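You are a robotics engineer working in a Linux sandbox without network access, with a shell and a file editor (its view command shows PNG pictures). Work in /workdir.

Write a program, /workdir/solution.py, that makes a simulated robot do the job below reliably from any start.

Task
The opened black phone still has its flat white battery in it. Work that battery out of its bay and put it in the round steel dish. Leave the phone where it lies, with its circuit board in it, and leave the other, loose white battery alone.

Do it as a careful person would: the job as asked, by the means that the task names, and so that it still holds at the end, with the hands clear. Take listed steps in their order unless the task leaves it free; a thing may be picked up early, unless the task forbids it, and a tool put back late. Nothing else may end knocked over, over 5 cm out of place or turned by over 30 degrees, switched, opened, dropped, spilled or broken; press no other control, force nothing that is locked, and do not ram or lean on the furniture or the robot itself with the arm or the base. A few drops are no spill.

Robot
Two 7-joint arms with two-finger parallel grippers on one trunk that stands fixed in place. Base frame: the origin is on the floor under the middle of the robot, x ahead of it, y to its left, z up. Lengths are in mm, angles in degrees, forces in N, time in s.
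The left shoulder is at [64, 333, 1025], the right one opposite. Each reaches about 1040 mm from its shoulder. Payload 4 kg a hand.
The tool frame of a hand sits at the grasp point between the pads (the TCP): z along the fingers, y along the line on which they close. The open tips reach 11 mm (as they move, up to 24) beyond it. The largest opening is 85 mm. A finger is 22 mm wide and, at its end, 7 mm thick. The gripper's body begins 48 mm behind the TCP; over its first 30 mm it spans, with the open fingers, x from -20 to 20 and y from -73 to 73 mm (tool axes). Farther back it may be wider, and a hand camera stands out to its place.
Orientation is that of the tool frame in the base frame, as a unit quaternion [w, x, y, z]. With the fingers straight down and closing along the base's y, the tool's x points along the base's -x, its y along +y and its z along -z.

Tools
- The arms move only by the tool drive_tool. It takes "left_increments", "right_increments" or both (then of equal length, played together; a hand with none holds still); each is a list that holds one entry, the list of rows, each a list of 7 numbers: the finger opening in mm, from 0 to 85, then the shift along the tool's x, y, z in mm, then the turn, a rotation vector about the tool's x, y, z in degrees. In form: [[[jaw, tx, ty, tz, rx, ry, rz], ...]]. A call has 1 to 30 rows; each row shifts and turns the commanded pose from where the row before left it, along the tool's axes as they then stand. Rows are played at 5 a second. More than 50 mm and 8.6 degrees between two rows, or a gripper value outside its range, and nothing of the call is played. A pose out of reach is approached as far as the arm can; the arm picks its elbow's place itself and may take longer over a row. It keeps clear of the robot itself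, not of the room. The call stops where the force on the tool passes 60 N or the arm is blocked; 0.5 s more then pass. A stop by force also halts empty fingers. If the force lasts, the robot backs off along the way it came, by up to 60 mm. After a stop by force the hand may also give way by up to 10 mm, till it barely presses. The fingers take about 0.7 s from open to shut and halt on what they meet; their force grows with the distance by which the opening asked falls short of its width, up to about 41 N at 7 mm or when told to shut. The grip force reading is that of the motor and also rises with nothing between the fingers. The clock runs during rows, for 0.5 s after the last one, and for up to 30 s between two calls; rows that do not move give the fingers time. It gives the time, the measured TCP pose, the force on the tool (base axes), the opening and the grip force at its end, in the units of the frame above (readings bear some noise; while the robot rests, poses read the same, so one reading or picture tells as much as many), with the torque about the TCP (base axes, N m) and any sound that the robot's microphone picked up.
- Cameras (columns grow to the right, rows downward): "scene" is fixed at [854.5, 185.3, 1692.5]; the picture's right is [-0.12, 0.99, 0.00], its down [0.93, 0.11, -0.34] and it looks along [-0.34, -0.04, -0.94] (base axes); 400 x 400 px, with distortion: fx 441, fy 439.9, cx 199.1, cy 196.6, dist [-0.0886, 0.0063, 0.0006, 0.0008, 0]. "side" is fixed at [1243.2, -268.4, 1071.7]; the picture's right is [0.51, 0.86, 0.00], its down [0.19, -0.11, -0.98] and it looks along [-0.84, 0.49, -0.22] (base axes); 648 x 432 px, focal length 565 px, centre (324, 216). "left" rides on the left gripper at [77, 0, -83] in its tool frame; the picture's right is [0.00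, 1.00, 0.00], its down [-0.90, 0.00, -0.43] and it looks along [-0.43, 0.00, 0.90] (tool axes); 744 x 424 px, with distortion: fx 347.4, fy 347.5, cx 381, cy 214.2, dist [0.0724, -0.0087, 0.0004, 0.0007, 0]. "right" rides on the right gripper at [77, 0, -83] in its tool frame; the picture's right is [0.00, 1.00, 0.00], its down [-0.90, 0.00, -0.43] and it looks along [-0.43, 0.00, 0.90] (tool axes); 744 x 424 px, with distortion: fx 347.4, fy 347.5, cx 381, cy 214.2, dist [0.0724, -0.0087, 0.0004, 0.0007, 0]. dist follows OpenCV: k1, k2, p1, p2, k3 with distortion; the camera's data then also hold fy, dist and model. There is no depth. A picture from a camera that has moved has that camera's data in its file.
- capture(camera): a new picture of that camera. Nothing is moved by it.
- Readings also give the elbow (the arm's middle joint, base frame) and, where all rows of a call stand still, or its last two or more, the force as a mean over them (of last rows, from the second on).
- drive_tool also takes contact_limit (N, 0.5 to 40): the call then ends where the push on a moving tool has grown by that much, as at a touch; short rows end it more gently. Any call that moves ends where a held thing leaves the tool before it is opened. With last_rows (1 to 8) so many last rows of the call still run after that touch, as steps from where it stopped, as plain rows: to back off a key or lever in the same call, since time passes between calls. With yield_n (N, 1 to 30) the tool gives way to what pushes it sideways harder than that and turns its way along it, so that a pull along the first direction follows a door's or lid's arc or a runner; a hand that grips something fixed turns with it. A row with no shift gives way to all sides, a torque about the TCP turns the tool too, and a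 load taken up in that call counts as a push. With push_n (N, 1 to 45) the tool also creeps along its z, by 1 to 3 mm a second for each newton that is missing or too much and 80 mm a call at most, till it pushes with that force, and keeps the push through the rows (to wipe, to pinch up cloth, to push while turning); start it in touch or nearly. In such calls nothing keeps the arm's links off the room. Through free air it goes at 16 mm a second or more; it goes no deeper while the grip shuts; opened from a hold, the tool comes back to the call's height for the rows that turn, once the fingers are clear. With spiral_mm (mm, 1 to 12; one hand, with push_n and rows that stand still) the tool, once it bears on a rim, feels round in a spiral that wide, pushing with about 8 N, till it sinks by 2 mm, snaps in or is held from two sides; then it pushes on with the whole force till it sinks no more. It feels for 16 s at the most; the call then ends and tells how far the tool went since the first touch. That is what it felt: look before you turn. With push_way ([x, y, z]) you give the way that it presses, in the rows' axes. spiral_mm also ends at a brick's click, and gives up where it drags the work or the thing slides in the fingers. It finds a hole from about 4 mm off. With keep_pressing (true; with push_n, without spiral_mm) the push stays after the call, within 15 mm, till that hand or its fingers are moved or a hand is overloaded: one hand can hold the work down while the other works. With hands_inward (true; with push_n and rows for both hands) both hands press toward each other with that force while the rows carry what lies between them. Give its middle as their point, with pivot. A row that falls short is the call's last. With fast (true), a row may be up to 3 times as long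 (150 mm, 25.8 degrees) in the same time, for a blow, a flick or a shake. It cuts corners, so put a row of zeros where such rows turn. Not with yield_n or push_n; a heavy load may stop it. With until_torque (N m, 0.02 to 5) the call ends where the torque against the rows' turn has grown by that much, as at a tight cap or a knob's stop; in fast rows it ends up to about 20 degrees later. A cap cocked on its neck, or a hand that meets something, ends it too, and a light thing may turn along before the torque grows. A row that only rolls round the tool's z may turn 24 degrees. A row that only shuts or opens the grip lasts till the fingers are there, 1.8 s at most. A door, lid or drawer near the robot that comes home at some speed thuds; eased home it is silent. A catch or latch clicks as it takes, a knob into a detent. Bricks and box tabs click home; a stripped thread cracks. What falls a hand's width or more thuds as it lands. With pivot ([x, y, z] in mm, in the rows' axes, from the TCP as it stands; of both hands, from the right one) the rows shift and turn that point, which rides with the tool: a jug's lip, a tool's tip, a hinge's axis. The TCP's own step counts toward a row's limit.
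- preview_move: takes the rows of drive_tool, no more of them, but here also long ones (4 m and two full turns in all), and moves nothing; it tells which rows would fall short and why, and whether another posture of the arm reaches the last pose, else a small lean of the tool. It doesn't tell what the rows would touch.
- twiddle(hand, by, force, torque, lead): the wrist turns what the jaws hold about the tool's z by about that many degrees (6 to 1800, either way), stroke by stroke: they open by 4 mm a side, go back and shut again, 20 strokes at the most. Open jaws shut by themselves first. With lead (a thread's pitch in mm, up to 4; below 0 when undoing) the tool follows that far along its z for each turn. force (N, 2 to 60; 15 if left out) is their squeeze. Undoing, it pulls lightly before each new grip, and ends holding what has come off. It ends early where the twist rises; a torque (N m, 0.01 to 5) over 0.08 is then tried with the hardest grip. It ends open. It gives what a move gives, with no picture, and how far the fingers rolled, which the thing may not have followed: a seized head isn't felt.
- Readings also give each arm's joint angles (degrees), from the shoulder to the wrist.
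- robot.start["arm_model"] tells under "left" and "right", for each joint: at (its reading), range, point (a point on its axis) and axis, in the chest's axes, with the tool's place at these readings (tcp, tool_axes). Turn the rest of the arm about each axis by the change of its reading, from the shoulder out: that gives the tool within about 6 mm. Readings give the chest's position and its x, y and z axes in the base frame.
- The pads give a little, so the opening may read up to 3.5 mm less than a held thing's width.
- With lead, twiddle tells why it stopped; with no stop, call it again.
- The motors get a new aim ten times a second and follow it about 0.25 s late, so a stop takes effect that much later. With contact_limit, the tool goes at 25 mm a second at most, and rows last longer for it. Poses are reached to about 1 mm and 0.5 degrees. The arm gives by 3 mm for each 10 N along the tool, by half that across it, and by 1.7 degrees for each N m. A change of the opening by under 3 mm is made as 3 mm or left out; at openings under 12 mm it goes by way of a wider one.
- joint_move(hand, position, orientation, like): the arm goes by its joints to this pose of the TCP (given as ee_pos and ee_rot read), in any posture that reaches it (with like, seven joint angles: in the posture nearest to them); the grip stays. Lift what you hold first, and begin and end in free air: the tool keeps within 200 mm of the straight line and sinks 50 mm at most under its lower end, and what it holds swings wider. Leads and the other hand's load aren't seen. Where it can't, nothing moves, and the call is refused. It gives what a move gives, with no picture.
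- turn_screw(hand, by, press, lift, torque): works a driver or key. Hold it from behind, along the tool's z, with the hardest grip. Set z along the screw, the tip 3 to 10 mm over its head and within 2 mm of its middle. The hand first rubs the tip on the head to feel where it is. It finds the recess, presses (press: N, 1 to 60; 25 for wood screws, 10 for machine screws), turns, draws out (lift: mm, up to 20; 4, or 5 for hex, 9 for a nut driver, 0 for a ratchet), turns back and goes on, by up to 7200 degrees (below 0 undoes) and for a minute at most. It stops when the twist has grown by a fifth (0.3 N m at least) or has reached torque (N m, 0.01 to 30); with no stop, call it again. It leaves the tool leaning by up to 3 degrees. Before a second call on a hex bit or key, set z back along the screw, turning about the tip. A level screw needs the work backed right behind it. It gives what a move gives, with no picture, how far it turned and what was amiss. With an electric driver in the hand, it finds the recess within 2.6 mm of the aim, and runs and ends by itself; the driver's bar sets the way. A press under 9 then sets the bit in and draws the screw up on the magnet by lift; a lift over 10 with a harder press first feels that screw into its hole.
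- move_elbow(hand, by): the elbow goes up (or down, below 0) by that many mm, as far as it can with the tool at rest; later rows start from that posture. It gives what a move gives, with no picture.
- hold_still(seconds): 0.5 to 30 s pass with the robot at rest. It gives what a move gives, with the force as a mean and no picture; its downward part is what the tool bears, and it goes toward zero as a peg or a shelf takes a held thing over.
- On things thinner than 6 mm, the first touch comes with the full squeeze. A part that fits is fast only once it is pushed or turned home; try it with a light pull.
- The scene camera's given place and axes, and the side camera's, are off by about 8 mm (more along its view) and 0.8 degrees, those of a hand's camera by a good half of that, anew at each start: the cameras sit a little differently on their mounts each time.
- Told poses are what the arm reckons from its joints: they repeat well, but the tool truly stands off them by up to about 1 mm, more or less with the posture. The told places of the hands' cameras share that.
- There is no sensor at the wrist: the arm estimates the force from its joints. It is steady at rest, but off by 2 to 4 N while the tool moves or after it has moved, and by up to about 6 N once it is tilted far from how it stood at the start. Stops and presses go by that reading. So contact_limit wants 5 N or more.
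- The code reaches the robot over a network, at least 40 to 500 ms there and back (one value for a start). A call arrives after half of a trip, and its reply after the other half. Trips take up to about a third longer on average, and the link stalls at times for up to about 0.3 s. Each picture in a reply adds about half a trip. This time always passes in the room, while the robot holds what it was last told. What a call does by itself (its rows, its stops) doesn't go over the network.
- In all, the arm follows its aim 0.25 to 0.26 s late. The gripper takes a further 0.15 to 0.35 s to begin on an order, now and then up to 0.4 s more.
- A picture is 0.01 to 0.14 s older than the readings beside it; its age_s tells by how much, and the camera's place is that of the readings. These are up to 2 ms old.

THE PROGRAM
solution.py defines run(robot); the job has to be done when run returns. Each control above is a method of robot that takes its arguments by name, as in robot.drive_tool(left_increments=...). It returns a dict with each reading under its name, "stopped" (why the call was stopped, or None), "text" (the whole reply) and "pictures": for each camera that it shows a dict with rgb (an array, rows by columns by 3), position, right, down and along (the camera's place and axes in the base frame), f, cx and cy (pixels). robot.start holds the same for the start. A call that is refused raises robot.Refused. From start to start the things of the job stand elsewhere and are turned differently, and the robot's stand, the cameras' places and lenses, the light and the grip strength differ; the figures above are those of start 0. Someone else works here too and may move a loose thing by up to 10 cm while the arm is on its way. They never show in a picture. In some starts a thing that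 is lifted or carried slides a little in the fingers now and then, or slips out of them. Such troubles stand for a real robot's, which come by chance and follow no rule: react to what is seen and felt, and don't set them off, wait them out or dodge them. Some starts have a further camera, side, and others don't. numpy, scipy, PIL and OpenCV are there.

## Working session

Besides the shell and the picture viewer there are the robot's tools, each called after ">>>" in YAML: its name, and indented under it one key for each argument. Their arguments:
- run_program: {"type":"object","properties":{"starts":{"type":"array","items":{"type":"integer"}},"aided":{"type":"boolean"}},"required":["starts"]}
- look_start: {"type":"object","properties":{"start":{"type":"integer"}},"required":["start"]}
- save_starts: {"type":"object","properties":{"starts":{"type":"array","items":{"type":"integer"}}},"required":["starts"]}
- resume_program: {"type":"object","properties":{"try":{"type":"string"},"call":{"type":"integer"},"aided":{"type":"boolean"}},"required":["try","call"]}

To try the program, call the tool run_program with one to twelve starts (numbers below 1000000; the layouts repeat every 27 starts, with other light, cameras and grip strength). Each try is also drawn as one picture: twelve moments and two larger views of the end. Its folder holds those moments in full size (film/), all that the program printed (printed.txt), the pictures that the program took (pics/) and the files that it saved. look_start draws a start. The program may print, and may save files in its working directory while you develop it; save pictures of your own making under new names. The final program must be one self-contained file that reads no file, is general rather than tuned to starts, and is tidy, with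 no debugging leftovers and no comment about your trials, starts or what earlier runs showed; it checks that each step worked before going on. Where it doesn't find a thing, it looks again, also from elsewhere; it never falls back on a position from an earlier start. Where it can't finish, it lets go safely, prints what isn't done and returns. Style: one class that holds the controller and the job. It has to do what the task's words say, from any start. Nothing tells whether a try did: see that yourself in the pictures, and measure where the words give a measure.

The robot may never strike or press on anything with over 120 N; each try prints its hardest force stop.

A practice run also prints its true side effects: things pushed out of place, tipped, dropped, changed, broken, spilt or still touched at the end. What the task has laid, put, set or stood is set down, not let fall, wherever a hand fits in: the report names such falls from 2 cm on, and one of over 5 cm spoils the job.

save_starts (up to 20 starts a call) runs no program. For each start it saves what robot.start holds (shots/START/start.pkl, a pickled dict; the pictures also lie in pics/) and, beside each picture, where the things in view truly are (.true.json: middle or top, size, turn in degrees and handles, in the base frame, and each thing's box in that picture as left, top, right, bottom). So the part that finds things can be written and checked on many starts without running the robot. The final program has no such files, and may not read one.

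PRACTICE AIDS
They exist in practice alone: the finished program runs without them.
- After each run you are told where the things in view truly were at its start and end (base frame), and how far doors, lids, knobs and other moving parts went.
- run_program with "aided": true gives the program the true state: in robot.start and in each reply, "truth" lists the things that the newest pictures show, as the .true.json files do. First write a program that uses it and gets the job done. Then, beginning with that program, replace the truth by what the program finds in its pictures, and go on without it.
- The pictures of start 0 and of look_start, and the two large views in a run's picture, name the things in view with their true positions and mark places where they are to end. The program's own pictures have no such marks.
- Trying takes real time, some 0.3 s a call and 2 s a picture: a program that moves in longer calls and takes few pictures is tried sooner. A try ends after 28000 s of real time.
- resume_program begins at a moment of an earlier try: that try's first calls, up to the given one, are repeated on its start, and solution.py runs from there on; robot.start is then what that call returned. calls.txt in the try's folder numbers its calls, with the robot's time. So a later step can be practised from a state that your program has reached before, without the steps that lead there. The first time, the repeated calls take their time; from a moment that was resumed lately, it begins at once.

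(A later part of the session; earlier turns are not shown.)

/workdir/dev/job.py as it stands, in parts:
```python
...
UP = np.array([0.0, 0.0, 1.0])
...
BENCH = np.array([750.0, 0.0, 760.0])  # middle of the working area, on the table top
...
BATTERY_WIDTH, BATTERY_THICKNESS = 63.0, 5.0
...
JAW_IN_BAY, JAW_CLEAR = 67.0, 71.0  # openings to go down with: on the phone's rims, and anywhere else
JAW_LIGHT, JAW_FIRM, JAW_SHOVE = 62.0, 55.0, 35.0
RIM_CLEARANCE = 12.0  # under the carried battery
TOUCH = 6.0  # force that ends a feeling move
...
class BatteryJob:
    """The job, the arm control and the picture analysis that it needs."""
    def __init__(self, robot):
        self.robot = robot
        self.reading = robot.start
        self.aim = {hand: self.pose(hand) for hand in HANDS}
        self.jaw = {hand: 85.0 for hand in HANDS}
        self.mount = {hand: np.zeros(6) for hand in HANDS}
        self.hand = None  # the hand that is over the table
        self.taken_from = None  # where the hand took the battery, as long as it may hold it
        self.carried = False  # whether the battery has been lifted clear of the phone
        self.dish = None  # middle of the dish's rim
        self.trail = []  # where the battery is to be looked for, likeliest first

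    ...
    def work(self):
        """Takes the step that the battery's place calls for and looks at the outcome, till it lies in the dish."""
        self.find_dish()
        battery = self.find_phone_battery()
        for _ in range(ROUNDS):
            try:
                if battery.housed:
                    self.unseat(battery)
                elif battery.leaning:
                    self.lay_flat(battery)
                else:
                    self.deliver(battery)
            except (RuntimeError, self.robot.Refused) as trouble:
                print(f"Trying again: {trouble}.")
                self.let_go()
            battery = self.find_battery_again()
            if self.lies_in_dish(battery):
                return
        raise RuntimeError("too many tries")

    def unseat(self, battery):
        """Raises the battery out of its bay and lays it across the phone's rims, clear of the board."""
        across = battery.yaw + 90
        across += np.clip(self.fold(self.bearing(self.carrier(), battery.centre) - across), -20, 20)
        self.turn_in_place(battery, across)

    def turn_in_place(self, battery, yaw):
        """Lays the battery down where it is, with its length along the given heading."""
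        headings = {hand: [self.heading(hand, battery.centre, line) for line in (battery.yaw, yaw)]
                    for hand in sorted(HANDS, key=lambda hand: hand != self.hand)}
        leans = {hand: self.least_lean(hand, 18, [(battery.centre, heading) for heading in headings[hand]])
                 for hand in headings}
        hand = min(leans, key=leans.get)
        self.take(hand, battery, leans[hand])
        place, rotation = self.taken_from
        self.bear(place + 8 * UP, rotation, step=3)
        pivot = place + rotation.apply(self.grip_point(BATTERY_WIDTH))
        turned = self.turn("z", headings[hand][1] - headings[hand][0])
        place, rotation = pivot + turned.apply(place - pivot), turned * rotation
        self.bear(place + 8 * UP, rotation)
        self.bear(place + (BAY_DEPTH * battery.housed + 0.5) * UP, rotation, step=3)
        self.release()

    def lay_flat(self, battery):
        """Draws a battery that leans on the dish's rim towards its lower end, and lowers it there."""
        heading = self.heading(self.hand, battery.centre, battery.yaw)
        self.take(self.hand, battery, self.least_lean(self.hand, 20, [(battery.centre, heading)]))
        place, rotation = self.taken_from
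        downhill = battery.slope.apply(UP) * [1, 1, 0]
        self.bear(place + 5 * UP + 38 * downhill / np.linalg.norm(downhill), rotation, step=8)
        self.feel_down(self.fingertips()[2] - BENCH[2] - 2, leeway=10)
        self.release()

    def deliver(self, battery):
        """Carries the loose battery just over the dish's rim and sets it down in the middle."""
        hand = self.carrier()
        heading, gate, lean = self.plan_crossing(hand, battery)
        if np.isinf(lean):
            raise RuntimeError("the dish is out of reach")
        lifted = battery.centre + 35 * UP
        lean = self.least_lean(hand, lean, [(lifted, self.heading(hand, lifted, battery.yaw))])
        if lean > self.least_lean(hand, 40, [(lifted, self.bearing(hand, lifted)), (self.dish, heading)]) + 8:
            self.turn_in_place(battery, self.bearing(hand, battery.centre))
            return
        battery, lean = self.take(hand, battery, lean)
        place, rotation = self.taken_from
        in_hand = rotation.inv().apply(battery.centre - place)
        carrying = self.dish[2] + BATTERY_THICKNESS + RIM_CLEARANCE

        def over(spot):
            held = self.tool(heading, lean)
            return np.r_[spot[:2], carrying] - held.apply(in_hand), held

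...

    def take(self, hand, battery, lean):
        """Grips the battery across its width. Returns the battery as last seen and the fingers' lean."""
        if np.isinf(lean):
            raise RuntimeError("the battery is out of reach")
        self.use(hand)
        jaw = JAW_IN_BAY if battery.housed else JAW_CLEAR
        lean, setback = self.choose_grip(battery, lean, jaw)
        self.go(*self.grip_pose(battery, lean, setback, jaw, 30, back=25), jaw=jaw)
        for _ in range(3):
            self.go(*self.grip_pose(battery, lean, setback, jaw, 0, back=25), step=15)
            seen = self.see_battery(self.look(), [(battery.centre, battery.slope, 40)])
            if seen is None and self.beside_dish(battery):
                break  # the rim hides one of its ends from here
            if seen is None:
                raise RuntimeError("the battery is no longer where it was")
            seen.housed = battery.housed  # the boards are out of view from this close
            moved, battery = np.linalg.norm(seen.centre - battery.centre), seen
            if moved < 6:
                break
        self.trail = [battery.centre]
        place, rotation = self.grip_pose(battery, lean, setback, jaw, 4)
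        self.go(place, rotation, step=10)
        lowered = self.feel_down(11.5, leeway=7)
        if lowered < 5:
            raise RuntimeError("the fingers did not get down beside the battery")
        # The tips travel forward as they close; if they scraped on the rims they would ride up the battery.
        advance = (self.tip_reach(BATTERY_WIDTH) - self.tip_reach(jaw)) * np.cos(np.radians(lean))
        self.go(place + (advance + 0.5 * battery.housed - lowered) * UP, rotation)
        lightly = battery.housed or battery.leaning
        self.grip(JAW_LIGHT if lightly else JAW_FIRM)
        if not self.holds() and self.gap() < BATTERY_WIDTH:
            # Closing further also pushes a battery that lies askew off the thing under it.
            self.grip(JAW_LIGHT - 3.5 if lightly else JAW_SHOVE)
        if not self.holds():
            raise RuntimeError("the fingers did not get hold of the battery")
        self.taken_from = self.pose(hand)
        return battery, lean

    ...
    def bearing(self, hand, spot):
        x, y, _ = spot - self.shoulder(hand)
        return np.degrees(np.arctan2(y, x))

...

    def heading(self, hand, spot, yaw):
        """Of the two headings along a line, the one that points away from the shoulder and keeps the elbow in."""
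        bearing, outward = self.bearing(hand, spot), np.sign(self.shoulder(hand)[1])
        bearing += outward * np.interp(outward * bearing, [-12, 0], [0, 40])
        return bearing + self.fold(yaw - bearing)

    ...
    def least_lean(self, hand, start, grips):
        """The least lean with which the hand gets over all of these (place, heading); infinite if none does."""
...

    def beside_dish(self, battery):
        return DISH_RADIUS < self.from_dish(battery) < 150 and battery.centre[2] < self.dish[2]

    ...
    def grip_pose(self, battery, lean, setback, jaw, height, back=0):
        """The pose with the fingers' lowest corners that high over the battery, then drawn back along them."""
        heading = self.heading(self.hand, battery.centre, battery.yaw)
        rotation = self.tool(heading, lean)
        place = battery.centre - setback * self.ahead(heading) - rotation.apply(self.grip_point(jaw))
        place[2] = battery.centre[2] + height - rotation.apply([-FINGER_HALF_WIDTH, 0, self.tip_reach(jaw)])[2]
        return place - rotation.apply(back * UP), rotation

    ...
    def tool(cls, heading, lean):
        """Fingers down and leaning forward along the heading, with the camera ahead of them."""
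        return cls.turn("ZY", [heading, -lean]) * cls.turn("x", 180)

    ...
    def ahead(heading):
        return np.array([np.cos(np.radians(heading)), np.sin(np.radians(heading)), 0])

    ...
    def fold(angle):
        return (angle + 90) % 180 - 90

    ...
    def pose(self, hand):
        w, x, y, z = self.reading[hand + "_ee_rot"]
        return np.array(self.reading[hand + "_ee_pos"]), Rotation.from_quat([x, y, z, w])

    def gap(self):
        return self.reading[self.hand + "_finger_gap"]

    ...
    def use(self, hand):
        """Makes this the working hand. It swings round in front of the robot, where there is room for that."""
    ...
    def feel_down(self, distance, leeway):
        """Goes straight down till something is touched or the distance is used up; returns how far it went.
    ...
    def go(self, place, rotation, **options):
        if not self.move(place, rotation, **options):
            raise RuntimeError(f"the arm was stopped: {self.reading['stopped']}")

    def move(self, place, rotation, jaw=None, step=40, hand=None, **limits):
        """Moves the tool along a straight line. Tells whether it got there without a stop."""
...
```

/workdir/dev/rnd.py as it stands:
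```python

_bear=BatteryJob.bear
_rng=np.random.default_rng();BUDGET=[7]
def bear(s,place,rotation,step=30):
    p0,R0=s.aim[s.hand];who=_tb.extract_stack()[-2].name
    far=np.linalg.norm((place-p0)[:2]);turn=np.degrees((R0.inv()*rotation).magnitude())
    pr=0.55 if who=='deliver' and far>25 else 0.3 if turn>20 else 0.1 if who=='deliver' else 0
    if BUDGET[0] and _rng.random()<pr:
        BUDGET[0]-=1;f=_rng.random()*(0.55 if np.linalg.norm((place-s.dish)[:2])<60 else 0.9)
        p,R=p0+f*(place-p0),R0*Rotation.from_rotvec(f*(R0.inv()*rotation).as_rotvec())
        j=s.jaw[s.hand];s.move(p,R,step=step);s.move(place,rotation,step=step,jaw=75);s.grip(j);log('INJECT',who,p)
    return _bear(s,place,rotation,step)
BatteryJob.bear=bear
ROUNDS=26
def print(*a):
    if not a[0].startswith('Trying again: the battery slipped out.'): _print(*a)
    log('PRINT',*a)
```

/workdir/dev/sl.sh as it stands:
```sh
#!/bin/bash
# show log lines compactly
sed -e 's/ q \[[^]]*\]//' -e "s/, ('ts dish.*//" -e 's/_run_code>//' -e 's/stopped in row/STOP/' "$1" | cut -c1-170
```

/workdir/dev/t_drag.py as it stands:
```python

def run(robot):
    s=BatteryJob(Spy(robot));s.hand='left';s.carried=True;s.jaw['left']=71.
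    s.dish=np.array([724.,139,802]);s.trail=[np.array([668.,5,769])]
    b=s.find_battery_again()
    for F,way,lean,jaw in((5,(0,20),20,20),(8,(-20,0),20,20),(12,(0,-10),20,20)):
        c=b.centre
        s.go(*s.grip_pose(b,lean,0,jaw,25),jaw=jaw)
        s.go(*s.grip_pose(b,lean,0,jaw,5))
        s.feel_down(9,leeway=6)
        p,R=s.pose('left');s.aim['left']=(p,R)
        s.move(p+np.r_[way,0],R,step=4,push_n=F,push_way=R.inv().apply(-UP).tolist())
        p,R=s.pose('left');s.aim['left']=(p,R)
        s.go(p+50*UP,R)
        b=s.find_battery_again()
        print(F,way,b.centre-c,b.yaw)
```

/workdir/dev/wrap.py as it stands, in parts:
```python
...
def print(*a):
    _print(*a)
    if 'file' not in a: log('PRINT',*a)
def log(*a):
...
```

```bash
cd /workdir && dev/sl.sh runs/036_start19/log.txt; sed -i "s/if 'file' not in a: log/log/" dev/wrap.py; cat dev/job.py dev/wrap.py dev/t_drag.py > solution.py
```

```text
1 find_battery_again>look_at l t 466.5 [638.9, 20.2, 881.5] F [0.4, -0.1, -0.9] gap 85.1 0.1  
2 find_battery_again>look_at>look cap left [('battery', [668.0, 5.0, 764.0], 0.0, 0)
      fit_rim [724.4 138.  802. ] 0.6299999952316284
      see_battery (array([670.5,   5. , 765.2]), array([-0.1, -0.2,  0.2]), False)
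3 _run_module_as_main>_run_code l t 470.7 [669.4, 5.0, 816.1] F [1.6, -0.4, 1.2] gap 19.9 0.1  
4 _run_module_as_main>_run_code l t 472.2 [670.2, 5.2, 796.6] F [1.1, 1.1, 0.2] gap 19.9 0.1  
5 _run_module_as_main>feel_down l t 473.7 [670.3, 5.1, 793.0] F [-1.5, 1.1, 2.4] gap 19.9 0.1 STOP 3 (left hand): the force on the tool changed by as much 
6 _run_module_as_main>_run_code l t 475.7 [670.5, 24.7, 793.0] F [-0.1, -3.7, 4.5] gap 19.9 1.5  
7 _run_module_as_main>_run_code l t 477.3 [670.5, 25.9, 841.1] F [1.1, -1.6, 2.4] gap 19.9 0.1  
8 find_battery_again>look_at l t 479.2 [640.6, 21.0, 875.7] F [0.8, -1.2, 1.1] gap 85.1 0.1  
9 find_battery_again>look_at>look cap left [('battery', [668.0, 5.0, 764.0], 0.0, 0)
      fit_rim [723.9 138.3 802.4] 0.6000000238418579
      see_battery (array([670.4,   5.4, 765.5]), array([-0.1, -0.3,  0.3]), False)
```

>>> resume_program:
  try: "035_start19"
  call: 237

```text
start 19: the program ran to its end; ended at 508 s after 23 calls; force stops 0; side effects: phone battery was let fall 5 cm into its place; picture: runs/037_start19/film.png
truly, at the start (base frame, mm): phone battery middle [673.0, -110.0, 767.0], turned -92.0 degrees; steel parts dish middle [724.0, 139.0, 781.0], turned -5.0 degrees; camera gasket middle [682.0, 49.0, 763.0], turned -58.0 degrees; main board middle [675.0, -42.0, 766.0], turned -92.0 degrees; speaker cover middle [753.0, 6.0, 763.0], turned -104.0 degrees; opened phone middle [673.0, -97.0, 765.0], turned -92.0 degrees; sprung arm of the tweezers middle [656.0, -241.0, 767.0], turned to 4.2 degrees (shut 4.0, open 0.0); steel tweezers middle [657.0, -239.0, 763.0], turned 52.0 degrees; sim tray middle [813.0, 5.0, 765.0], turned -85.0 degrees
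truly, at the end (base frame, mm): phone battery middle [668.0, 5.0, 764.0], turned 0.0 degrees; steel parts dish middle [724.0, 139.0, 781.0], turned -5.0 degrees; camera gasket middle [683.0, 61.0, 762.0], turned -50.0 degrees; main board middle [675.0, -53.0, 766.0], turned -90.0 degrees; speaker cover middle [753.0, 6.0, 763.0], turned -104.0 degrees; opened phone middle [675.0, -108.0, 765.0], turned -90.0 degrees; fingerprint sensor middle [789.0, -25.0, 763.0], turned -94.0 degrees; power key middle [787.0, -48.0, 763.0], turned -142.0 degrees; repair mat middle [725.0, -119.0, 762.0], turned -90.0 degrees; sim tray middle [813.0, 4.0, 765.0], turned -85.0 degrees; sim card middle [820.0, -18.0, 762.0], turned 3.0 degrees; sim card middle [820.0, -39.0, 762.0], turned -88.0 degrees; volume key middle [837.0, 13.0, 763.0], turned -113.0 degrees; key seal middle [837.0, 37.0, 763.0], turned -98.0 degrees; cleaning brush middle [788.0, -177.0, 772.0], turned -118.0 degrees; sprung arm of the tweezers middle [656.0, -241.0, 767.0], turned to 4.2 degrees (shut 4.0, open 0.0)
truly, parts that move: sprung arm of the tweezers turns from 4 (shut) to 0 (open) degrees: 4.2 at the start, 4.2 to 4.2 on the way, 4.2 at the end
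5 (0, 20) [-0.   0.3 -0.1] -0.1161589160486699
8 (-20, 0) [-0.3 -0.7  0.2] -0.14004576216107173
12 (0, -10) [0.2 0.1 0.1] -0.14264034208367593
```

```bash
cd /workdir && cp dev/job.py dev/job_v035.py && python - <<'E'
s=open('dev/job.py').read()
def rep(a,b,n=1):
    global s
    assert s.count(a)==n,(a,s.count(a))
    s=s.replace(a,b)
rep('''JAW_LIGHT, JAW_FIRM, JAW_SHOVE = 62.0, 55.0, 35.0
''','''JAW_LIGHT, JAW_FIRM, JAW_SHOVE, JAW_PUSH = 62.0, 55.0, 35.0, 14.0
''')
rep('''        self.dish = None  # middle of the dish's rim
''','''        self.grip_failed = False  # whether the fingers last went down without getting hold of it
        self.bay = None  # where the battery lay in the phone
        self.dish = None  # middle of the dish's rim
''')
rep('''                    self.lay_flat(battery)
                else:
''','''                    self.lay_flat(battery)
                elif self.grip_failed and self.beside_phone(battery):
                    self.push_clear(battery)
                else:
''')
rep('''        across = battery.yaw + 90
''','''        self.bay = battery.centre
        across = battery.yaw + 90
''')
rep('self.take(hand, battery, leans[hand])','self.take(hand, battery, headings[hand][0], leans[hand])')
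rep('self.take(self.hand, battery, self.least_lean(self.hand, 20, [(battery.centre, heading)]))',
    'self.take(self.hand, battery, heading, self.least_lean(self.hand, 20, [(battery.centre, heading)]))')
rep('''    def deliver(self, battery):
''','''    def push_clear(self, battery):
        """Pushes a battery that leaves no room for a finger along its length, away from the phone and the dish."""
        self.grip_failed = False
        battery.yaw = self.heading(self.hand, battery.centre, battery.yaw)

        def clearance(way):
            spot = battery.centre + 50 * way * self.ahead(battery.yaw)
            off_the_edge = spot[0] > self.bay[0] - 60
            return off_the_edge * np.linalg.norm(spot - self.bay) * np.linalg.norm(spot - self.dish)

        way = max((1, -1), key=clearance)
        self.go(*self.grip_pose(battery, 45, 60 * way, JAW_PUSH, 45), jaw=JAW_PUSH)
        if self.feel_down(53, leeway=7) < 46:
            raise RuntimeError("the fingers did not get down behind the battery")
        place, rotation = self.pose(self.hand)
        place = place + 2.5 * UP
        self.go(place, rotation)
        self.move(place + 60 * way * self.ahead(battery.yaw), rotation, step=5, contact_limit=2 * TOUCH)
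        self.go(self.aim[self.hand][0] + 50 * UP - 10 * way * self.ahead(battery.yaw), rotation)

    def deliver(self, battery):
''')
rep('''        lean = self.least_lean(hand, lean, [(lifted, self.heading(hand, lifted, battery.yaw))])
''','''        gripping = self.heading(hand, lifted, battery.yaw, np.clip(heading - self.bearing(hand, lifted), -20, 20))
        lean = self.least_lean(hand, lean, [(lifted, gripping)])
''')
rep('battery, lean = self.take(hand, battery, lean)','battery, lean = self.take(hand, battery, gripping, lean)')
rep('def take(self, hand, battery, lean):','def take(self, hand, battery, heading, lean):')
rep('''        self.use(hand)
        jaw = JAW_IN_BAY''','''        self.use(hand)
        battery.yaw = heading
        jaw = JAW_IN_BAY''')
rep('''            moved, battery = np''','''            seen.yaw = heading + self.fold(seen.yaw - heading)
            moved, battery = np''')
rep('''        self.trail = [battery.centre]
        place, rotation = self.grip_pose''','''        self.trail, self.grip_failed = [battery.centre], True
        place, rotation = self.grip_pose''')
rep('''        self.taken_from = self.pose(hand)
''','''        if self.gap() > BATTERY_WIDTH + 0.7:
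            raise RuntimeError("there is more than the battery between the fingers")
        self.taken_from, self.grip_failed = self.pose(hand), False
''')
rep('''    def heading(self, hand, spot, yaw):''','''    def heading(self, hand, spot, yaw, bias=0):''')
rep('''        bearing += outward * np.interp(outward * bearing, [-12, 0], [0, 40])
''','''        bearing += np.clip(bias + outward * np.interp(outward * bearing, [-12, 0], [0, 40]), -40, 40)
''')
rep('''    def beside_dish(self, battery):
''','''    def beside_phone(self, battery):
        """Whether the battery lies flat on the table or its mat, and no longer on the phone."""
        return np.linalg.norm(battery.centre - self.bay) > 60 and battery.centre[2] < BENCH[2] + 7.5

    def beside_dish(self, battery):
''')
rep('''        heading = self.heading(self.hand, battery.centre, battery.yaw)
        rotation = self.tool(heading, lean)
        place = battery.centre - setback * self.ahead(heading) - rotation''','''        rotation = self.tool(battery.yaw, lean)
        place = battery.centre - setback * self.ahead(battery.yaw) - rotation''')
s=s.replace('beside_phone','off_phone').replace('off_the_edge','clear_of_edge')
open('dev/job.py','w').write(s)
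E
cat > dev/t_res.py <<'E'

def _work(s):
    s.hand='left';s.carried=True;s.jaw['left']=71.;s.bay=np.array([673.,-110,769])
    s.dish=np.array([724.,139,802]);s.trail=[np.array([668.,5,769])]
_fd=BatteryJob.find_dish
def find_dish(s):
    if s.dish is None: _work(s)
    else: _fd(s)
BatteryJob.find_dish=find_dish
BatteryJob.find_phone_battery=BatteryJob.find_battery_again
E
cat dev/job.py dev/wrap.py dev/t_res.py > solution.py
```

```text
(no output)
```

>>> resume_program:
  try: "035_start19"
  call: 237
  aided: true

```text
start 19: the program ran to its end; ended at 601 s after 67 calls; force stops 0; side effects: phone battery was let fall 3 cm into its place; picture: runs/038_start19/film.png
truly, at the start (base frame, mm): phone battery middle [673.0, -110.0, 767.0], turned -92.0 degrees; steel parts dish middle [724.0, 139.0, 781.0], turned -5.0 degrees; camera gasket middle [682.0, 49.0, 763.0], turned -58.0 degrees; main board middle [675.0, -42.0, 766.0], turned -92.0 degrees; speaker cover middle [753.0, 6.0, 763.0], turned -104.0 degrees; opened phone middle [673.0, -97.0, 765.0], turned -92.0 degrees; sprung arm of the tweezers middle [656.0, -241.0, 767.0], turned to 4.2 degrees (shut 4.0, open 0.0); steel tweezers middle [657.0, -239.0, 763.0], turned 52.0 degrees; sim tray middle [813.0, 5.0, 765.0], turned -85.0 degrees
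truly, at the end (base frame, mm): phone battery middle [720.0, 139.0, 776.0], turned 59.0 degrees; steel parts dish middle [724.0, 139.0, 781.0], turned -5.0 degrees; steel tweezers middle [658.0, -239.0, 763.0], turned 52.0 degrees; sprung arm of the tweezers middle [656.0, -241.0, 767.0], turned to 4.2 degrees (shut 4.0, open 0.0); swollen battery middle [625.0, -599.0, 764.0], turned -82.0 degrees; pry tool middle [726.0, -234.0, 763.0], turned -126.0 degrees; camera gasket middle [684.0, 61.0, 762.0], turned -50.0 degrees; back cover middle [761.0, -339.0, 761.0], turned -180.0 degrees; inner frame middle [765.0, -336.0, 766.0], turned 179.0 degrees
truly, parts that move: sprung arm of the tweezers turns from 4 (shut) to 0 (open) degrees: 4.2 at the start, 4.2 to 4.2 on the way, 4.2 at the end; screwdriver swivel cap turns from 0 (shut) to 360 (open) degrees: -0 at the start, -0 to -0 on the way, -0 at the end
Trying again: there is more than the battery between the fingers.
Trying again: the battery slipped out.
Trying again: the battery slipped out.
Trying again: the battery slipped out.
The battery lies in the dish.
```

```bash
cd /workdir && dev/sl.sh runs/038_start19/log.txt | grep -v "fit_rim\|plan_cross\|look_at l" | cut -c1-150
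```

```text
2 find_battery_again>look_at>look cap left [('battery', [668.0, 5.0, 764.0], 0.0, 0)
      see_battery (array([670.5,   5.1, 765.3]), array([-0. , -0.4,  0.3]), False)
      choose_grip (20, 0)
3 deliver>take l t 472.5 [664.3, 5.2, 838.2] F [-0.1, -1.2, 2.0] gap 71.1 0.1  
4 deliver>take l t 474.0 [664.5, 4.8, 808.1] F [-1.2, 0.7, 2.1] gap 71.1 0.0  
5 deliver>take>look cap left [('battery', [668.0, 5.0, 764.0], 0.0, 0)
      see_battery (array([669.8,   4.9, 766.2]), array([-0.3, -1.2,  0.3]), False)
6 deliver>take l t 477.2 [671.7, 5.0, 789.2] F [0.4, 0.1, 2.6] gap 71.1 0.0  
7 deliver>take>feel_down l t 479.0 [672.7, 3.0, 782.3] F [-0.2, 0.0, 6.9] gap 72.0 1.9  
8 deliver>take l t 480.4 [671.7, 5.2, 784.3] F [-1.4, 1.4, 2.1] gap 71.1 0.1  
9 deliver>take>grip l t 486.4 [671.7, 4.0, 786.0] F [-1.3, 1.0, 4.0] gap 64.1 26.9  
PRINT Trying again: there is more than the battery between the fingers.
10 let_go>release>grip l t 488.4 [672.1, 5.2, 784.0] F [-0.1, 0.8, 1.7] gap 72.8 0.0  
11 let_go>release l t 490.1 [653.5, 5.4, 834.4] F [1.9, 0.6, 1.5] gap 72.8 0.2  
13 find_battery_again>look_at>look cap left [('battery', [668.0, 5.0, 764.0], 0.0, 0)
      see_battery (array([670.6,   4.8, 765.5]), array([-0. , -0.2,  0.3]), False)
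14 _run_module_as_main>lies_in_dish l t 495.6 [641.9, 20.7, 877.7] F [0.8, 0.6, 1.2] gap 84.8 0.1  
15 lies_in_dish>look cap left [('battery', [668.0, 5.0, 764.0], 0.0, 0)
      see_battery (array([670.7,   5.2, 765.5]), array([-0.1, -0.4,  0.4]), False)
16 _run_module_as_main>push_clear l t 499.4 [719.6, 4.0, 835.5] F [0.3, -0.6, 2.1] gap 13.7 0.0  
17 push_clear>feel_down l t 504.2 [719.4, 4.8, 786.9] F [1.4, -0.3, 3.2] gap 13.7 0.1 STOP 19 (left hand): the force on the tool changed by as muc 
18 _run_module_as_main>push_clear l t 505.5 [719.2, 4.7, 789.1] F [1.2, 1.0, 2.4] gap 13.7 0.1  
19 _run_module_as_main>push_clear l t 509.2 [658.3, 5.2, 789.2] F [3.1, -0.2, 1.7] gap 13.7 0.0  
20 _run_module_as_main>push_clear l t 510.6 [669.2, 4.4, 840.0] F [-0.1, 2.5, 2.8] gap 13.7 0.2  
22 find_battery_again>look_at>look cap left [('battery', [620.0, 1.0, 764.0], 5.0, 0)
      see_battery (array([622.9,   1.5, 767. ]), array([ 4.6, -2.4,  0.2]), False)
      choose_grip (20, 0)
23 deliver>take l t 517.3 [615.5, 0.2, 839.6] F [0.3, -1.0, 1.4] gap 71.1 0.0  
24 deliver>take l t 518.7 [616.2, 0.8, 809.9] F [-0.1, 0.6, 2.9] gap 71.1 0.1  
25 deliver>take>look cap left [('battery', [620.0, 1.0, 764.0], 5.0, 0)
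      see_battery (array([622.6,   1.3, 767.1]), array([ 4.5, -1.8,  0.4]), False)
26 deliver>take l t 521.9 [624.7, 1.3, 789.9] F [-0.3, 0.5, 2.8] gap 71.1 0.2  
27 deliver>take>feel_down l t 523.7 [624.8, 0.9, 780.6] F [-0.5, 2.0, 5.4] gap 71.1 1.2  
28 deliver>take l t 525.0 [624.7, 1.1, 782.3] F [-0.1, 1.0, 1.7] gap 71.1 0.0  
29 deliver>take>grip l t 527.2 [624.8, 1.0, 783.2] F [0.9, -0.6, 3.6] gap 62.7 34.5  
30 deliver>bear l t 529.0 [624.8, 0.6, 835.3] F [0.1, -0.7, 1.3] gap 62.7 33.8  
31 deliver>bear l t 531.5 [636.4, 19.1, 836.1] F [-0.5, 2.2, 0.5] gap 52.1 0.2 STOP 8 (left hand): the held thing left the tool; the comman 
PRINT Trying again: the battery slipped out.
32 let_go>release>grip l t 532.9 [636.4, 19.0, 836.1] F [-0.5, 2.1, 0.5] gap 71.1 0.0  
34 find_battery_again>look_at>look cap left [('battery', [640.0, 12.0, 767.0], 51.0, 3)
      see_battery (array([641.2,  14.2, 768.9]), array([51.7,  4.2, -0.2]), False)
35 _run_module_as_main>lies_in_dish l t 540.1 [612.2, 29.9, 881.4] F [0.2, 0.0, 1.1] gap 85.1 0.0  
36 lies_in_dish>look cap left [('battery', [640.0, 12.0, 767.0], 51.0, 3)
      see_battery (array([641.8,  14.3, 768.7]), array([51.8,  4. , -0.1]), False)
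      choose_grip (20, 0)
37 deliver>take l t 544.6 [636.8, 8.9, 840.7] F [-1.4, 0.3, 0.9] gap 71.1 0.1  
38 deliver>take l t 546.0 [637.4, 8.8, 810.8] F [-0.6, 0.6, -0.5] gap 71.1 0.1  
39 deliver>take>look cap left [('battery', [640.0, 12.0, 767.0], 51.0, 3)
      see_battery (array([641.3,  14.1, 768.5]), array([51.8,  0.2, -2.5]), False)
40 deliver>take l t 549.2 [642.1, 15.8, 791.7] F [-2.4, 0.1, 0.1] gap 71.1 0.0  
41 deliver>take>feel_down l t 551.0 [642.3, 15.8, 780.6] F [-0.5, -1.1, 3.1] gap 71.1 0.0  
42 deliver>take l t 552.2 [642.1, 15.8, 782.8] F [-0.1, -1.7, -0.6] gap 71.1 0.1  
43 deliver>take>grip l t 554.4 [642.2, 15.6, 783.3] F [0.2, -1.3, -1.1] gap 63.3 34.6  
44 deliver>bear l t 556.3 [628.0, -5.3, 833.6] F [0.7, 1.1, -0.1] gap 63.3 34.3  
45 deliver>bear l t 557.8 [641.3, 14.5, 834.2] F [0.3, -0.5, 0.4] gap 52.4 0.1 STOP 2 (left hand): the held thing left the tool; the comman 
PRINT Trying again: the battery slipped out.
46 let_go>release>grip l t 559.6 [641.2, 14.6, 834.3] F [0.3, -0.4, 0.3] gap 71.7 0.1  
47 let_go>release l t 560.9 [641.2, 14.6, 834.2] F [0.2, -0.4, 0.3] gap 71.7 0.1  
49 find_battery_again>look_at>look cap left [('battery', [638.0, 10.0, 767.0], 57.0, 3)
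      see_battery (array([639.4,  11.7, 768.5]), array([57.3,  3.3,  0.3]), False)
      choose_grip (20, 0)
50 deliver>take l t 569.8 [635.5, 6.6, 840.9] F [-1.7, 0.9, 0.3] gap 71.1 0.1  
51 deliver>take l t 571.2 [635.7, 6.1, 810.4] F [0.4, 2.5, 1.8] gap 71.1 0.1  
52 deliver>take>look cap left [('battery', [638.0, 10.0, 767.0], 57.0, 3)
      see_battery (array([638.9,  11.3, 768.4]), array([57.4,  0.3, -2.4]), False)
53 deliver>take l t 574.1 [639.4, 13.3, 790.8] F [1.2, -1.7, 3.1] gap 71.1 0.0  
54 deliver>take>feel_down l t 575.9 [640.0, 12.8, 780.8] F [-0.7, -0.7, 2.6] gap 71.1 0.0  
55 deliver>take l t 577.2 [639.7, 12.7, 782.6] F [-0.7, -0.4, -1.2] gap 71.1 0.0  
56 deliver>take>grip l t 579.5 [639.5, 13.1, 783.1] F [-0.2, -1.3, -1.0] gap 63.3 34.0  
57 deliver>bear l t 581.4 [639.2, 13.1, 834.0] F [-0.2, 1.4, -0.4] gap 63.3 33.9  
58 deliver>bear l t 582.6 [640.8, 14.7, 833.6] F [-0.6, 2.0, -0.9] gap 63.3 33.8  
59 deliver>bear l t 584.7 [724.6, 140.7, 833.5] F [-1.5, 0.8, -0.9] gap 54.3 0.1 STOP 6 (left hand): the held thing left the tool; the comman 
PRINT Trying again: the battery slipped out.
60 let_go>release>grip l t 586.3 [724.6, 140.7, 833.5] F [-1.4, 0.7, -0.8] gap 70.8 0.0  
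61 let_go>release l t 587.6 [724.9, 140.5, 834.5] F [-1.0, 0.2, -1.3] gap 70.8 0.1  
63 find_battery_again>look_at>look cap left [('battery', [720.0, 139.0, 776.0], 59.0, 0)
      see_battery (array([721.1, 140.8, 777.9]), array([59. , -0.3,  0.2]), False)
64 _run_module_as_main>lies_in_dish l t 595.3 [688.8, 150.2, 889.2] F [1.3, -0.8, 1.9] gap 84.8 0.0  
65 lies_in_dish>look cap left [('battery', [720.0, 139.0, 776.0], 59.0, 0)
      see_battery (array([720.7, 141.3, 777.3]), array([58.9, -0.4,  0.3]), False)
PRINT The battery lies in the dish.
66 let_go>release>grip l t 597.8 [688.9, 150.2, 889.1] F [1.3, -0.8, 1.8] gap 84.8 0.2  
67 _run_module_as_main>rest l t 601.2 [449.5, 269.5, 1059.7] F [0.9, -1.5, 1.3] gap 84.8 0.0  
```

```bash
cd /workdir && cat dev/job.py dev/wrap.py dev/rnd.py > solution.py; awk 'length>120' dev/job.py; cat dev/inj.sh
```

```text
#!/bin/bash
for d in "$@"; do echo == $d; grep -E "INJECT|choose_grip|PRINT|find_battery_again>look_at>look|see_battery None" $d/log.txt | sed -e "s/.*look cap \w* //" -e "s/, ('d phone.*//" -e "s/'battery', //" -e "s/'ts dish', //" -e 's/\.0\b//g' | grep -v "slipped out" | cut -c1-120 | uniq -c | sed 's/^ *1 //'; echo "max elbow y:" $(grep " l t " $d/log.txt | grep -o "'elbow', [-0-9]*" | cut -d' ' -f2 | sort -n | tail -1); done
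```

>>> run_program:
  starts: [19,46,14,4,8,3,30,35,41,12]
  aided: true

```text
start 19: the program ran to its end; ended at 132 s after 60 calls; force stops 0; side effects: none; picture: runs/039_start19/film.png
truly, at the start (base frame, mm): phone battery middle [673.0, -110.0, 767.0], turned -92.0 degrees; steel parts dish middle [724.0, 139.0, 781.0], turned -5.0 degrees; camera gasket middle [682.0, 49.0, 763.0], turned -58.0 degrees; main board middle [675.0, -42.0, 766.0], turned -92.0 degrees; speaker cover middle [753.0, 6.0, 763.0], turned -104.0 degrees; opened phone middle [673.0, -97.0, 765.0], turned -92.0 degrees; sprung arm of the tweezers middle [656.0, -241.0, 767.0], turned to 4.2 degrees (shut 4.0, open 0.0); steel tweezers middle [657.0, -239.0, 763.0], turned 52.0 degrees; sim tray middle [813.0, 5.0, 765.0], turned -85.0 degrees
truly, at the end (base frame, mm): phone battery middle [724.0, 141.0, 776.0], turned -115.0 degrees; steel parts dish middle [724.0, 139.0, 781.0], turned -5.0 degrees; steel tweezers middle [657.0, -239.0, 763.0], turned 52.0 degrees; sprung arm of the tweezers middle [655.0, -242.0, 767.0], turned to 4.2 degrees (shut 4.0, open 0.0); swollen battery middle [625.0, -599.0, 764.0], turned -82.0 degrees; pry tool middle [726.0, -234.0, 763.0], turned -126.0 degrees; back cover middle [761.0, -339.0, 761.0], turned -180.0 degrees; inner frame middle [765.0, -336.0, 766.0], turned 179.0 degrees; camera gasket middle [682.0, 49.0, 763.0], turned -58.0 degrees
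truly, parts that move: sprung arm of the tweezers turns from 4 (shut) to 0 (open) degrees: 4.2 at the start, 4.2 to 4.2 on the way, 4.2 at the end; screwdriver swivel cap turns from 0 (shut) to 360 (open) degrees: -0 at the start, -0 to -0 on the way, -0 at the end
The battery lies in the dish.

start 46: the program ran to its end; ended at 212 s after 95 calls; force stops 0; side effects: none; picture: runs/039_start46/film.png
truly, at the start (base frame, mm): phone battery middle [673.0, -110.0, 767.0], turned -92.0 degrees; steel parts dish middle [724.0, 139.0, 781.0], turned -5.0 degrees; sprung arm of the tweezers middle [656.0, -241.0, 767.0], turned to 4.2 degrees (shut 4.0, open 0.0); steel tweezers middle [657.0, -239.0, 763.0], turned 52.0 degrees; opened phone middle [673.0, -97.0, 765.0], turned -92.0 degrees; pry tool middle [726.0, -234.0, 763.0], turned -126.0 degrees; main board middle [675.0, -42.0, 766.0], turned -92.0 degrees; repair mat middle [725.0, -119.0, 762.0], turned -90.0 degrees; screwdriver swivel cap middle [784.0, -269.0, 770.0], turned to -0.0 degrees (shut 0.0, open 360.0); camera gasket middle [682.0, 49.0, 763.0], turned -58.0 degrees; cleaning brush middle [788.0, -177.0, 772.0], turned -118.0 degrees; back cover middle [761.0, -339.0, 761.0], turned -180.0 degrees; inner frame middle [765.0, -336.0, 766.0], turned 179.0 degrees; precision screwdriver middle [814.0, -217.0, 770.0], turned -120.0 degrees; speaker cover middle [753.0, 6.0, 763.0], turned -104.0 degrees; fingerprint sensor middle [789.0, -25.0, 763.0], turned -94.0 degrees
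truly, at the end (base frame, mm): phone battery middle [726.0, 142.0, 776.0], turned -110.0 degrees; steel parts dish middle [724.0, 139.0, 781.0], turned -5.0 degrees; steel tweezers middle [658.0, -239.0, 763.0], turned 52.0 degrees; sprung arm of the tweezers middle [656.0, -241.0, 767.0], turned to 4.2 degrees (shut 4.0, open 0.0); swollen battery middle [625.0, -599.0, 764.0], turned -82.0 degrees; pry tool middle [726.0, -234.0, 763.0], turned -126.0 degrees; back cover middle [761.0, -339.0, 761.0], turned -180.0 degrees; inner frame middle [765.0, -336.0, 766.0], turned 179.0 degrees; camera gasket middle [682.0, 49.0, 763.0], turned -58.0 degrees
truly, parts that move: sprung arm of the tweezers turns from 4 (shut) to 0 (open) degrees: 4.2 at the start, 4.2 to 4.2 on the way, 4.2 at the end; screwdriver swivel cap turns from 0 (shut) to 360 (open) degrees: -0 at the start, -0 to -0 on the way, -0 at the end
The battery lies in the dish.

start 14: the program ran to its end; ended at 119 s after 65 calls; force stops 0; side effects: none; picture: runs/039_start14/film.png
truly, at the start (base frame, mm): phone battery middle [773.0, -183.0, 767.0], turned -92.0 degrees; steel parts dish middle [748.0, 130.0, 781.0], turned -11.0 degrees; sprung arm of the tweezers middle [756.0, -314.0, 767.0], turned to 4.2 degrees (shut 4.0, open 0.0); steel tweezers middle [757.0, -312.0, 763.0], turned 52.0 degrees; opened phone middle [773.0, -170.0, 765.0], turned -92.0 degrees; main board middle [775.0, -115.0, 766.0], turned -92.0 degrees
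truly, at the end (base frame, mm): phone battery middle [731.0, 70.0, 776.0], turned -124.0 degrees; steel parts dish middle [729.0, 68.0, 781.0], turned -5.0 degrees; steel tweezers middle [757.0, -312.0, 763.0], turned 52.0 degrees; sprung arm of the tweezers middle [756.0, -314.0, 767.0], turned to 4.2 degrees (shut 4.0, open 0.0)
truly, parts that move: sprung arm of the tweezers turns from 4 (shut) to 0 (open) degrees: 4.2 at the start, 4.2 to 4.2 on the way, 4.2 at the end; screwdriver swivel cap turns from 0 (shut) to 360 (open) degrees: -0 at the start, -0 to -0 on the way, -0 at the end
The battery lies in the dish.

start 4: the program ran to its end; ended at 223 s after 127 calls; force stops 0; side effects: none; picture: runs/039_start4/film.png
truly, at the start (base frame, mm): phone battery middle [723.0, -154.0, 767.0], turned -92.0 degrees; steel parts dish middle [776.0, 115.0, 781.0], turned 118.0 degrees; sprung arm of the tweezers middle [706.0, -285.0, 767.0], turned to 4.2 degrees (shut 4.0, open 0.0); steel tweezers middle [707.0, -283.0, 763.0], turned 52.0 degrees; opened phone middle [723.0, -141.0, 765.0], turned -92.0 degrees; main board middle [725.0, -86.0, 766.0], turned -92.0 degrees; pry tool middle [776.0, -278.0, 763.0], turned -126.0 degrees; repair mat middle [775.0, -163.0, 762.0], turned -90.0 degrees
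truly, at the end (base frame, mm): phone battery middle [777.0, 117.0, 776.0], turned -124.0 degrees; steel parts dish middle [776.0, 115.0, 781.0], turned 118.0 degrees; steel tweezers middle [707.0, -283.0, 763.0], turned 52.0 degrees; sprung arm of the tweezers middle [705.0, -285.0, 767.0], turned to 4.2 degrees (shut 4.0, open 0.0)
truly, parts that move: sprung arm of the tweezers turns from 4 (shut) to 0 (open) degrees: 4.2 at the start, 4.2 to 4.2 on the way, 4.2 at the end; screwdriver swivel cap turns from 0 (shut) to 360 (open) degrees: -0 at the start, -0 to -0 on the way, -0 at the end
Trying again: the fingers did not get hold of the battery.
Trying again: the fingers did not get hold of the battery.
The battery lies in the dish.

start 8: the program ran to its end; ended at 274 s after 127 calls; force stops 0; side effects: none; picture: runs/039_start8/film.png
truly, at the start (base frame, mm): phone battery middle [723.0, -167.0, 767.0], turned -92.0 degrees; steel parts dish middle [737.0, 144.0, 781.0], turned 168.0 degrees; sprung arm of the tweezers middle [706.0, -298.0, 767.0], turned to 4.2 degrees (shut 4.0, open 0.0); opened phone middle [723.0, -154.0, 765.0], turned -92.0 degrees; steel tweezers middle [708.0, -296.0, 763.0], turned 52.0 degrees; main board middle [725.0, -98.0, 766.0], turned -92.0 degrees
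truly, at the end (base frame, mm): phone battery middle [740.0, 151.0, 776.0], turned 65.0 degrees; steel parts dish middle [737.0, 144.0, 781.0], turned 168.0 degrees; steel tweezers middle [708.0, -296.0, 763.0], turned 52.0 degrees; sprung arm of the tweezers middle [706.0, -298.0, 767.0], turned to 4.2 degrees (shut 4.0, open 0.0); pry tool middle [776.0, -291.0, 763.0], turned -126.0 degrees
truly, parts that move: sprung arm of the tweezers turns from 4 (shut) to 0 (open) degrees: 4.2 at the start, 4.2 to 4.2 on the way, 4.2 at the end; screwdriver swivel cap turns from 0 (shut) to 360 (open) degrees: -0 at the start, -0 to -0 on the way, -0 at the end
The battery lies in the dish.

start 3: the program ran to its end; ended at 286 s after 151 calls; force stops 0; side effects: none; picture: runs/039_start3/film.png
truly, at the start (base frame, mm): phone battery middle [673.0, -47.0, 767.0], turned -92.0 degrees; steel parts dish middle [777.0, 224.0, 781.0], turned -104.0 degrees; camera gasket middle [682.0, 112.0, 763.0], turned -58.0 degrees; sprung arm of the tweezers middle [656.0, -178.0, 767.0], turned to 4.2 degrees (shut 4.0, open 0.0); steel tweezers middle [658.0, -176.0, 763.0], turned 52.0 degrees; main board middle [675.0, 21.0, 766.0], turned -92.0 degrees; opened phone middle [673.0, -34.0, 765.0], turned -92.0 degrees; speaker cover middle [753.0, 69.0, 763.0], turned -104.0 degrees
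truly, at the end (base frame, mm): phone battery middle [779.0, 221.0, 776.0], turned 62.0 degrees; steel parts dish middle [777.0, 224.0, 781.0], turned -104.0 degrees; camera gasket middle [682.0, 112.0, 763.0], turned -58.0 degrees; steel tweezers middle [658.0, -176.0, 763.0], turned 52.0 degrees; sprung arm of the tweezers middle [656.0, -179.0, 767.0], turned to 4.2 degrees (shut 4.0, open 0.0); swollen battery middle [625.0, -649.0, 764.0], turned -82.0 degrees; back cover middle [761.0, -277.0, 761.0], turned -180.0 degrees; board screw middle [669.0, 18.0, 764.0], turned -91.0 degrees; inner frame middle [765.0, -274.0, 766.0], turned 179.0 degrees; main board middle [672.0, 16.0, 766.0], turned -91.0 degrees
truly, parts that move: sprung arm of the tweezers turns from 4 (shut) to 0 (open) degrees: 4.2 at the start, 4.2 to 4.2 on the way, 4.2 at the end
The battery lies in the dish.

start 30: the program ran to its end; ended at 225 s after 118 calls; force stops 0; side effects: none; picture: runs/039_start30/film.png
truly, at the start (base frame, mm): phone battery middle [673.0, -47.0, 767.0], turned -92.0 degrees; steel parts dish middle [777.0, 224.0, 781.0], turned -104.0 degrees; camera gasket middle [682.0, 112.0, 763.0], turned -58.0 degrees; sprung arm of the tweezers middle [656.0, -178.0, 767.0], turned to 4.2 degrees (shut 4.0, open 0.0); steel tweezers middle [658.0, -176.0, 763.0], turned 52.0 degrees; main board middle [675.0, 22.0, 766.0], turned -92.0 degrees; opened phone middle [673.0, -34.0, 765.0], turned -92.0 degrees; speaker cover middle [753.0, 69.0, 763.0], turned -104.0 degrees; pry tool middle [726.0, -171.0, 763.0], turned -126.0 degrees; repair mat middle [725.0, -56.0, 762.0], turned -90.0 degrees; fingerprint sensor middle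 [789.0, 38.0, 763.0], turned -94.0 degrees; sim tray middle [813.0, 68.0, 765.0], turned -85.0 degrees
truly, at the end (base frame, mm): phone battery middle [781.0, 229.0, 776.0], turned 70.0 degrees; steel parts dish middle [777.0, 224.0, 781.0], turned -104.0 degrees; camera gasket middle [682.0, 112.0, 763.0], turned -58.0 degrees; steel tweezers middle [658.0, -176.0, 763.0], turned 52.0 degrees; sprung arm of the tweezers middle [656.0, -178.0, 767.0], turned to 4.2 degrees (shut 4.0, open 0.0); swollen battery middle [625.0, -649.0, 764.0], turned -82.0 degrees; board screw middle [672.0, 24.0, 764.0], turned -92.0 degrees; back cover middle [761.0, -277.0, 761.0], turned -180.0 degrees; main board middle [675.0, 22.0, 766.0], turned -92.0 degrees; inner frame middle [765.0, -274.0, 766.0], turned 179.0 degrees
truly, parts that move: sprung arm of the tweezers turns from 4 (shut) to 0 (open) degrees: 4.2 at the start, 4.2 to 4.2 on the way, 4.2 at the end
The battery lies in the dish.

start 35: the program ran to its end; ended at 114 s after 56 calls; force stops 0; side effects: phone battery was let fall 4 cm into its place; picture: runs/039_start35/film.png
truly, at the start (base frame, mm): phone battery middle [723.0, -167.0, 767.0], turned -92.0 degrees; steel parts dish middle [737.0, 144.0, 781.0], turned 168.0 degrees; camera gasket middle [732.0, -8.0, 763.0], turned -58.0 degrees; sprung arm of the tweezers middle [706.0, -298.0, 767.0], turned to 4.2 degrees (shut 4.0, open 0.0)
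truly, at the end (base frame, mm): phone battery middle [736.0, 137.0, 776.0], turned -123.0 degrees; steel parts dish middle [737.0, 144.0, 781.0], turned 168.0 degrees; steel tweezers middle [708.0, -296.0, 763.0], turned 52.0 degrees; sprung arm of the tweezers middle [706.0, -298.0, 767.0], turned to 4.2 degrees (shut 4.0, open 0.0); pry tool middle [776.0, -291.0, 763.0], turned -126.0 degrees
truly, parts that move: sprung arm of the tweezers turns from 4 (shut) to 0 (open) degrees: 4.2 at the start, 4.2 to 4.2 on the way, 4.2 at the end
The battery lies in the dish.

start 41: the program ran to its end; ended at 198 s after 111 calls; force stops 0; side effects: none; picture: runs/039_start41/film.png
truly, at the start (base frame, mm): phone battery middle [773.0, -183.0, 767.0], turned -92.0 degrees; steel parts dish middle [748.0, 130.0, 781.0], turned -11.0 degrees
truly, at the end (base frame, mm): phone battery middle [833.0, 94.0, 776.0], turned -159.0 degrees; steel parts dish middle [830.0, 94.0, 781.0], turned -11.0 degrees; steel tweezers middle [757.0, -312.0, 763.0], turned 52.0 degrees; sprung arm of the tweezers middle [756.0, -314.0, 767.0], turned to 4.2 degrees (shut 4.0, open 0.0)
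truly, parts that move: sprung arm of the tweezers turns from 4 (shut) to 0 (open) degrees: 4.2 at the start, 4.2 to 4.2 on the way, 4.2 at the end; screwdriver swivel cap turns from 0 (shut) to 360 (open) degrees: -0 at the start, -0 to -0 on the way, -0 at the end
The battery lies in the dish.

start 12: the program ran to its end; ended at 184 s after 113 calls; force stops 0; side effects: none; picture: runs/039_start12/film.png
truly, at the start (base frame, mm): phone battery middle [688.0, -16.0, 767.0], turned -92.0 degrees; steel parts dish middle [706.0, 305.0, 781.0], turned -79.0 degrees; swollen battery middle [725.0, -649.0, 764.0], turned -82.0 degrees; glued back cover middle [725.0, -800.0, 768.0], turned -86.0 degrees; customer phone middle [725.0, -800.0, 764.0], turned -86.0 degrees
truly, at the end (base frame, mm): phone battery middle [705.0, 313.0, 776.0], turned 93.0 degrees; steel parts dish middle [706.0, 305.0, 781.0], turned -79.0 degrees; camera gasket middle [697.0, 143.0, 763.0], turned -58.0 degrees; steel tweezers middle [673.0, -145.0, 763.0], turned 52.0 degrees; sprung arm of the tweezers middle [671.0, -148.0, 767.0], turned to 4.2 degrees (shut 4.0, open 0.0); main board middle [690.0, 52.0, 766.0], turned -92.0 degrees
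truly, parts that move: sprung arm of the tweezers turns from 4 (shut) to 0 (open) degrees: 4.2 at the start, 4.2 to 4.2 on the way, 4.2 at the end; screwdriver swivel cap turns from 0 (shut) to 360 (open) degrees: -0 at the start, -0 to -0 on the way, -0 at the end
The battery lies in the dish.
```

```bash
cd /workdir && for d in runs/039*; do echo "$d inj $(grep -c INJECT $d/log.txt) slips $(grep -c 'slipped out' $d/log.txt) push $(grep -c 'push_clear>feel' $d/log.txt) flat $(grep -c 'lay_flat>feel' $d/log.txt) resync $(grep -c RESYNC $d/log.txt) none $(grep -c 'see_battery None' $d/log.txt) reach $(grep -c 'out of reach' $d/log.txt) elbow $(grep " l t " $d/log.txt | grep -o "'elbow', [-0-9]*" | cut -d' ' -f2 | sort -n | tail -1)"; done; grep -l "leant\|hardest press" runs/039*/log.txt; dev/inj.sh runs/039_start4 runs/039_start3 runs/039_start41 | grep -v choose_grip
```

```text
runs/039_start12 inj 4 slips 6 push 0 flat 2 resync 0 none 0 reach 0 elbow 347
runs/039_start14 inj 1 slips 1 push 0 flat 0 resync 1 none 0 reach 1 elbow 338
runs/039_start19 inj 0 slips 1 push 0 flat 0 resync 0 none 0 reach 0 elbow 339
runs/039_start3 inj 4 slips 6 push 0 flat 1 resync 2 none 1 reach 0 elbow 339
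runs/039_start30 inj 3 slips 5 push 0 flat 2 resync 0 none 0 reach 0 elbow 339
runs/039_start35 inj 0 slips 2 push 0 flat 0 resync 0 none 0 reach 0 elbow 339
runs/039_start4 inj 3 slips 3 push 1 flat 0 resync 4 none 0 reach 0 elbow 338
runs/039_start41 inj 4 slips 4 push 0 flat 0 resync 0 none 0 reach 0 elbow 338
runs/039_start46 inj 3 slips 3 push 0 flat 0 resync 0 none 0 reach 0 elbow 338
runs/039_start8 inj 3 slips 3 push 0 flat 3 resync 0 none 1 reach 0 elbow 339
== runs/039_start4
[([723, -155, 769], 159, 0), ([776, 115, 781], 118, 0)
INJECT deliver [ 722.5 -151.   834.2]
[([720, -137, 769], 166, 0), ([776, 115, 781], 118, 0)
INJECT deliver [700.6 -67.1 833.5]
[([693, -44, 768], -148, 6), ([776, 115, 781], 118, 0)
PRINT Trying again: the fingers did not get hold of the battery.
[([687, -32, 767], -149, 5), ([776, 115, 781], 118, 0)
PRINT Trying again: the fingers did not get hold of the battery.
[([682, -20, 764], -149, 0), ([776, 115, 781], 118, 0)
[([719, 2, 764], -150, 0), ([776, 115, 781], 118, 0)
INJECT deliver [709. -18. 827.]
[([708, -19, 766], -150, 4), ([776, 115, 781], 118, 0)
[([777, 117, 776], -124, 0), ([776, 115, 781], 118, 0)
PRINT The battery lies in the dish.
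max elbow y: 338
== runs/039_start3
[([671, -50, 769], -22, 0), ([777, 224, 781], -104, 0)
INJECT deliver [701.6  19.4 834. ]
[([708, 46, 769], 46, 4), ([777, 224, 781], -104, 0)
[([708, 46, 769], 45, 4), ([777, 224, 781], -104, 0)
INJECT deliver [711.2  49.4 794.1]
[([708, 44, 769], 45, 4), ([777, 224, 781], -104, 0)
INJECT deliver [724.4  86.2 832.2]
[([735, 118, 785], 68, 26), ([777, 224, 781], -104, 0)
      see_battery None
[([735, 118, 785], 68, 26), ([777, 224, 781], -104, 0)
[([718, 85, 765], 67, 2), ([777, 224, 781], -104, 0)
[([695, 66, 768], 58, 3), ([777, 224, 781], -104, 0)
INJECT deliver [702.7  79.8 832.9]
[([709, 93, 765], 63, 1), ([777, 224, 781], -104, 0)
[([779, 221, 776], 62, 0), ([777, 224, 781], -104, 0)
PRINT The battery lies in the dish.
max elbow y: 339
== runs/039_start41
[([775, -186, 769], 158, 0), ([748, 130, 781], -11, 0)
INJECT deliver [699.  -41.1 835.3]
[([691, -18, 764], -123, 3), ([830, 94, 781], -11, 0)
INJECT deliver [677.    0.  837.7]
[([703, 48, 762], -117, 0), ([830, 94, 781], -11, 0)
INJECT deliver [680.8  39.1 835.9]
[([684, 40, 762], -130, 0), ([830, 94, 781], -11, 0)
INJECT deliver [687.9  39.8 836.2]
[([691, 41, 762], -152, 0), ([830, 94, 781], -11, 0)
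[([833, 94, 776], -159, 0), ([830, 94, 781], -11, 0)
PRINT The battery lies in the dish.
max elbow y: 338
```

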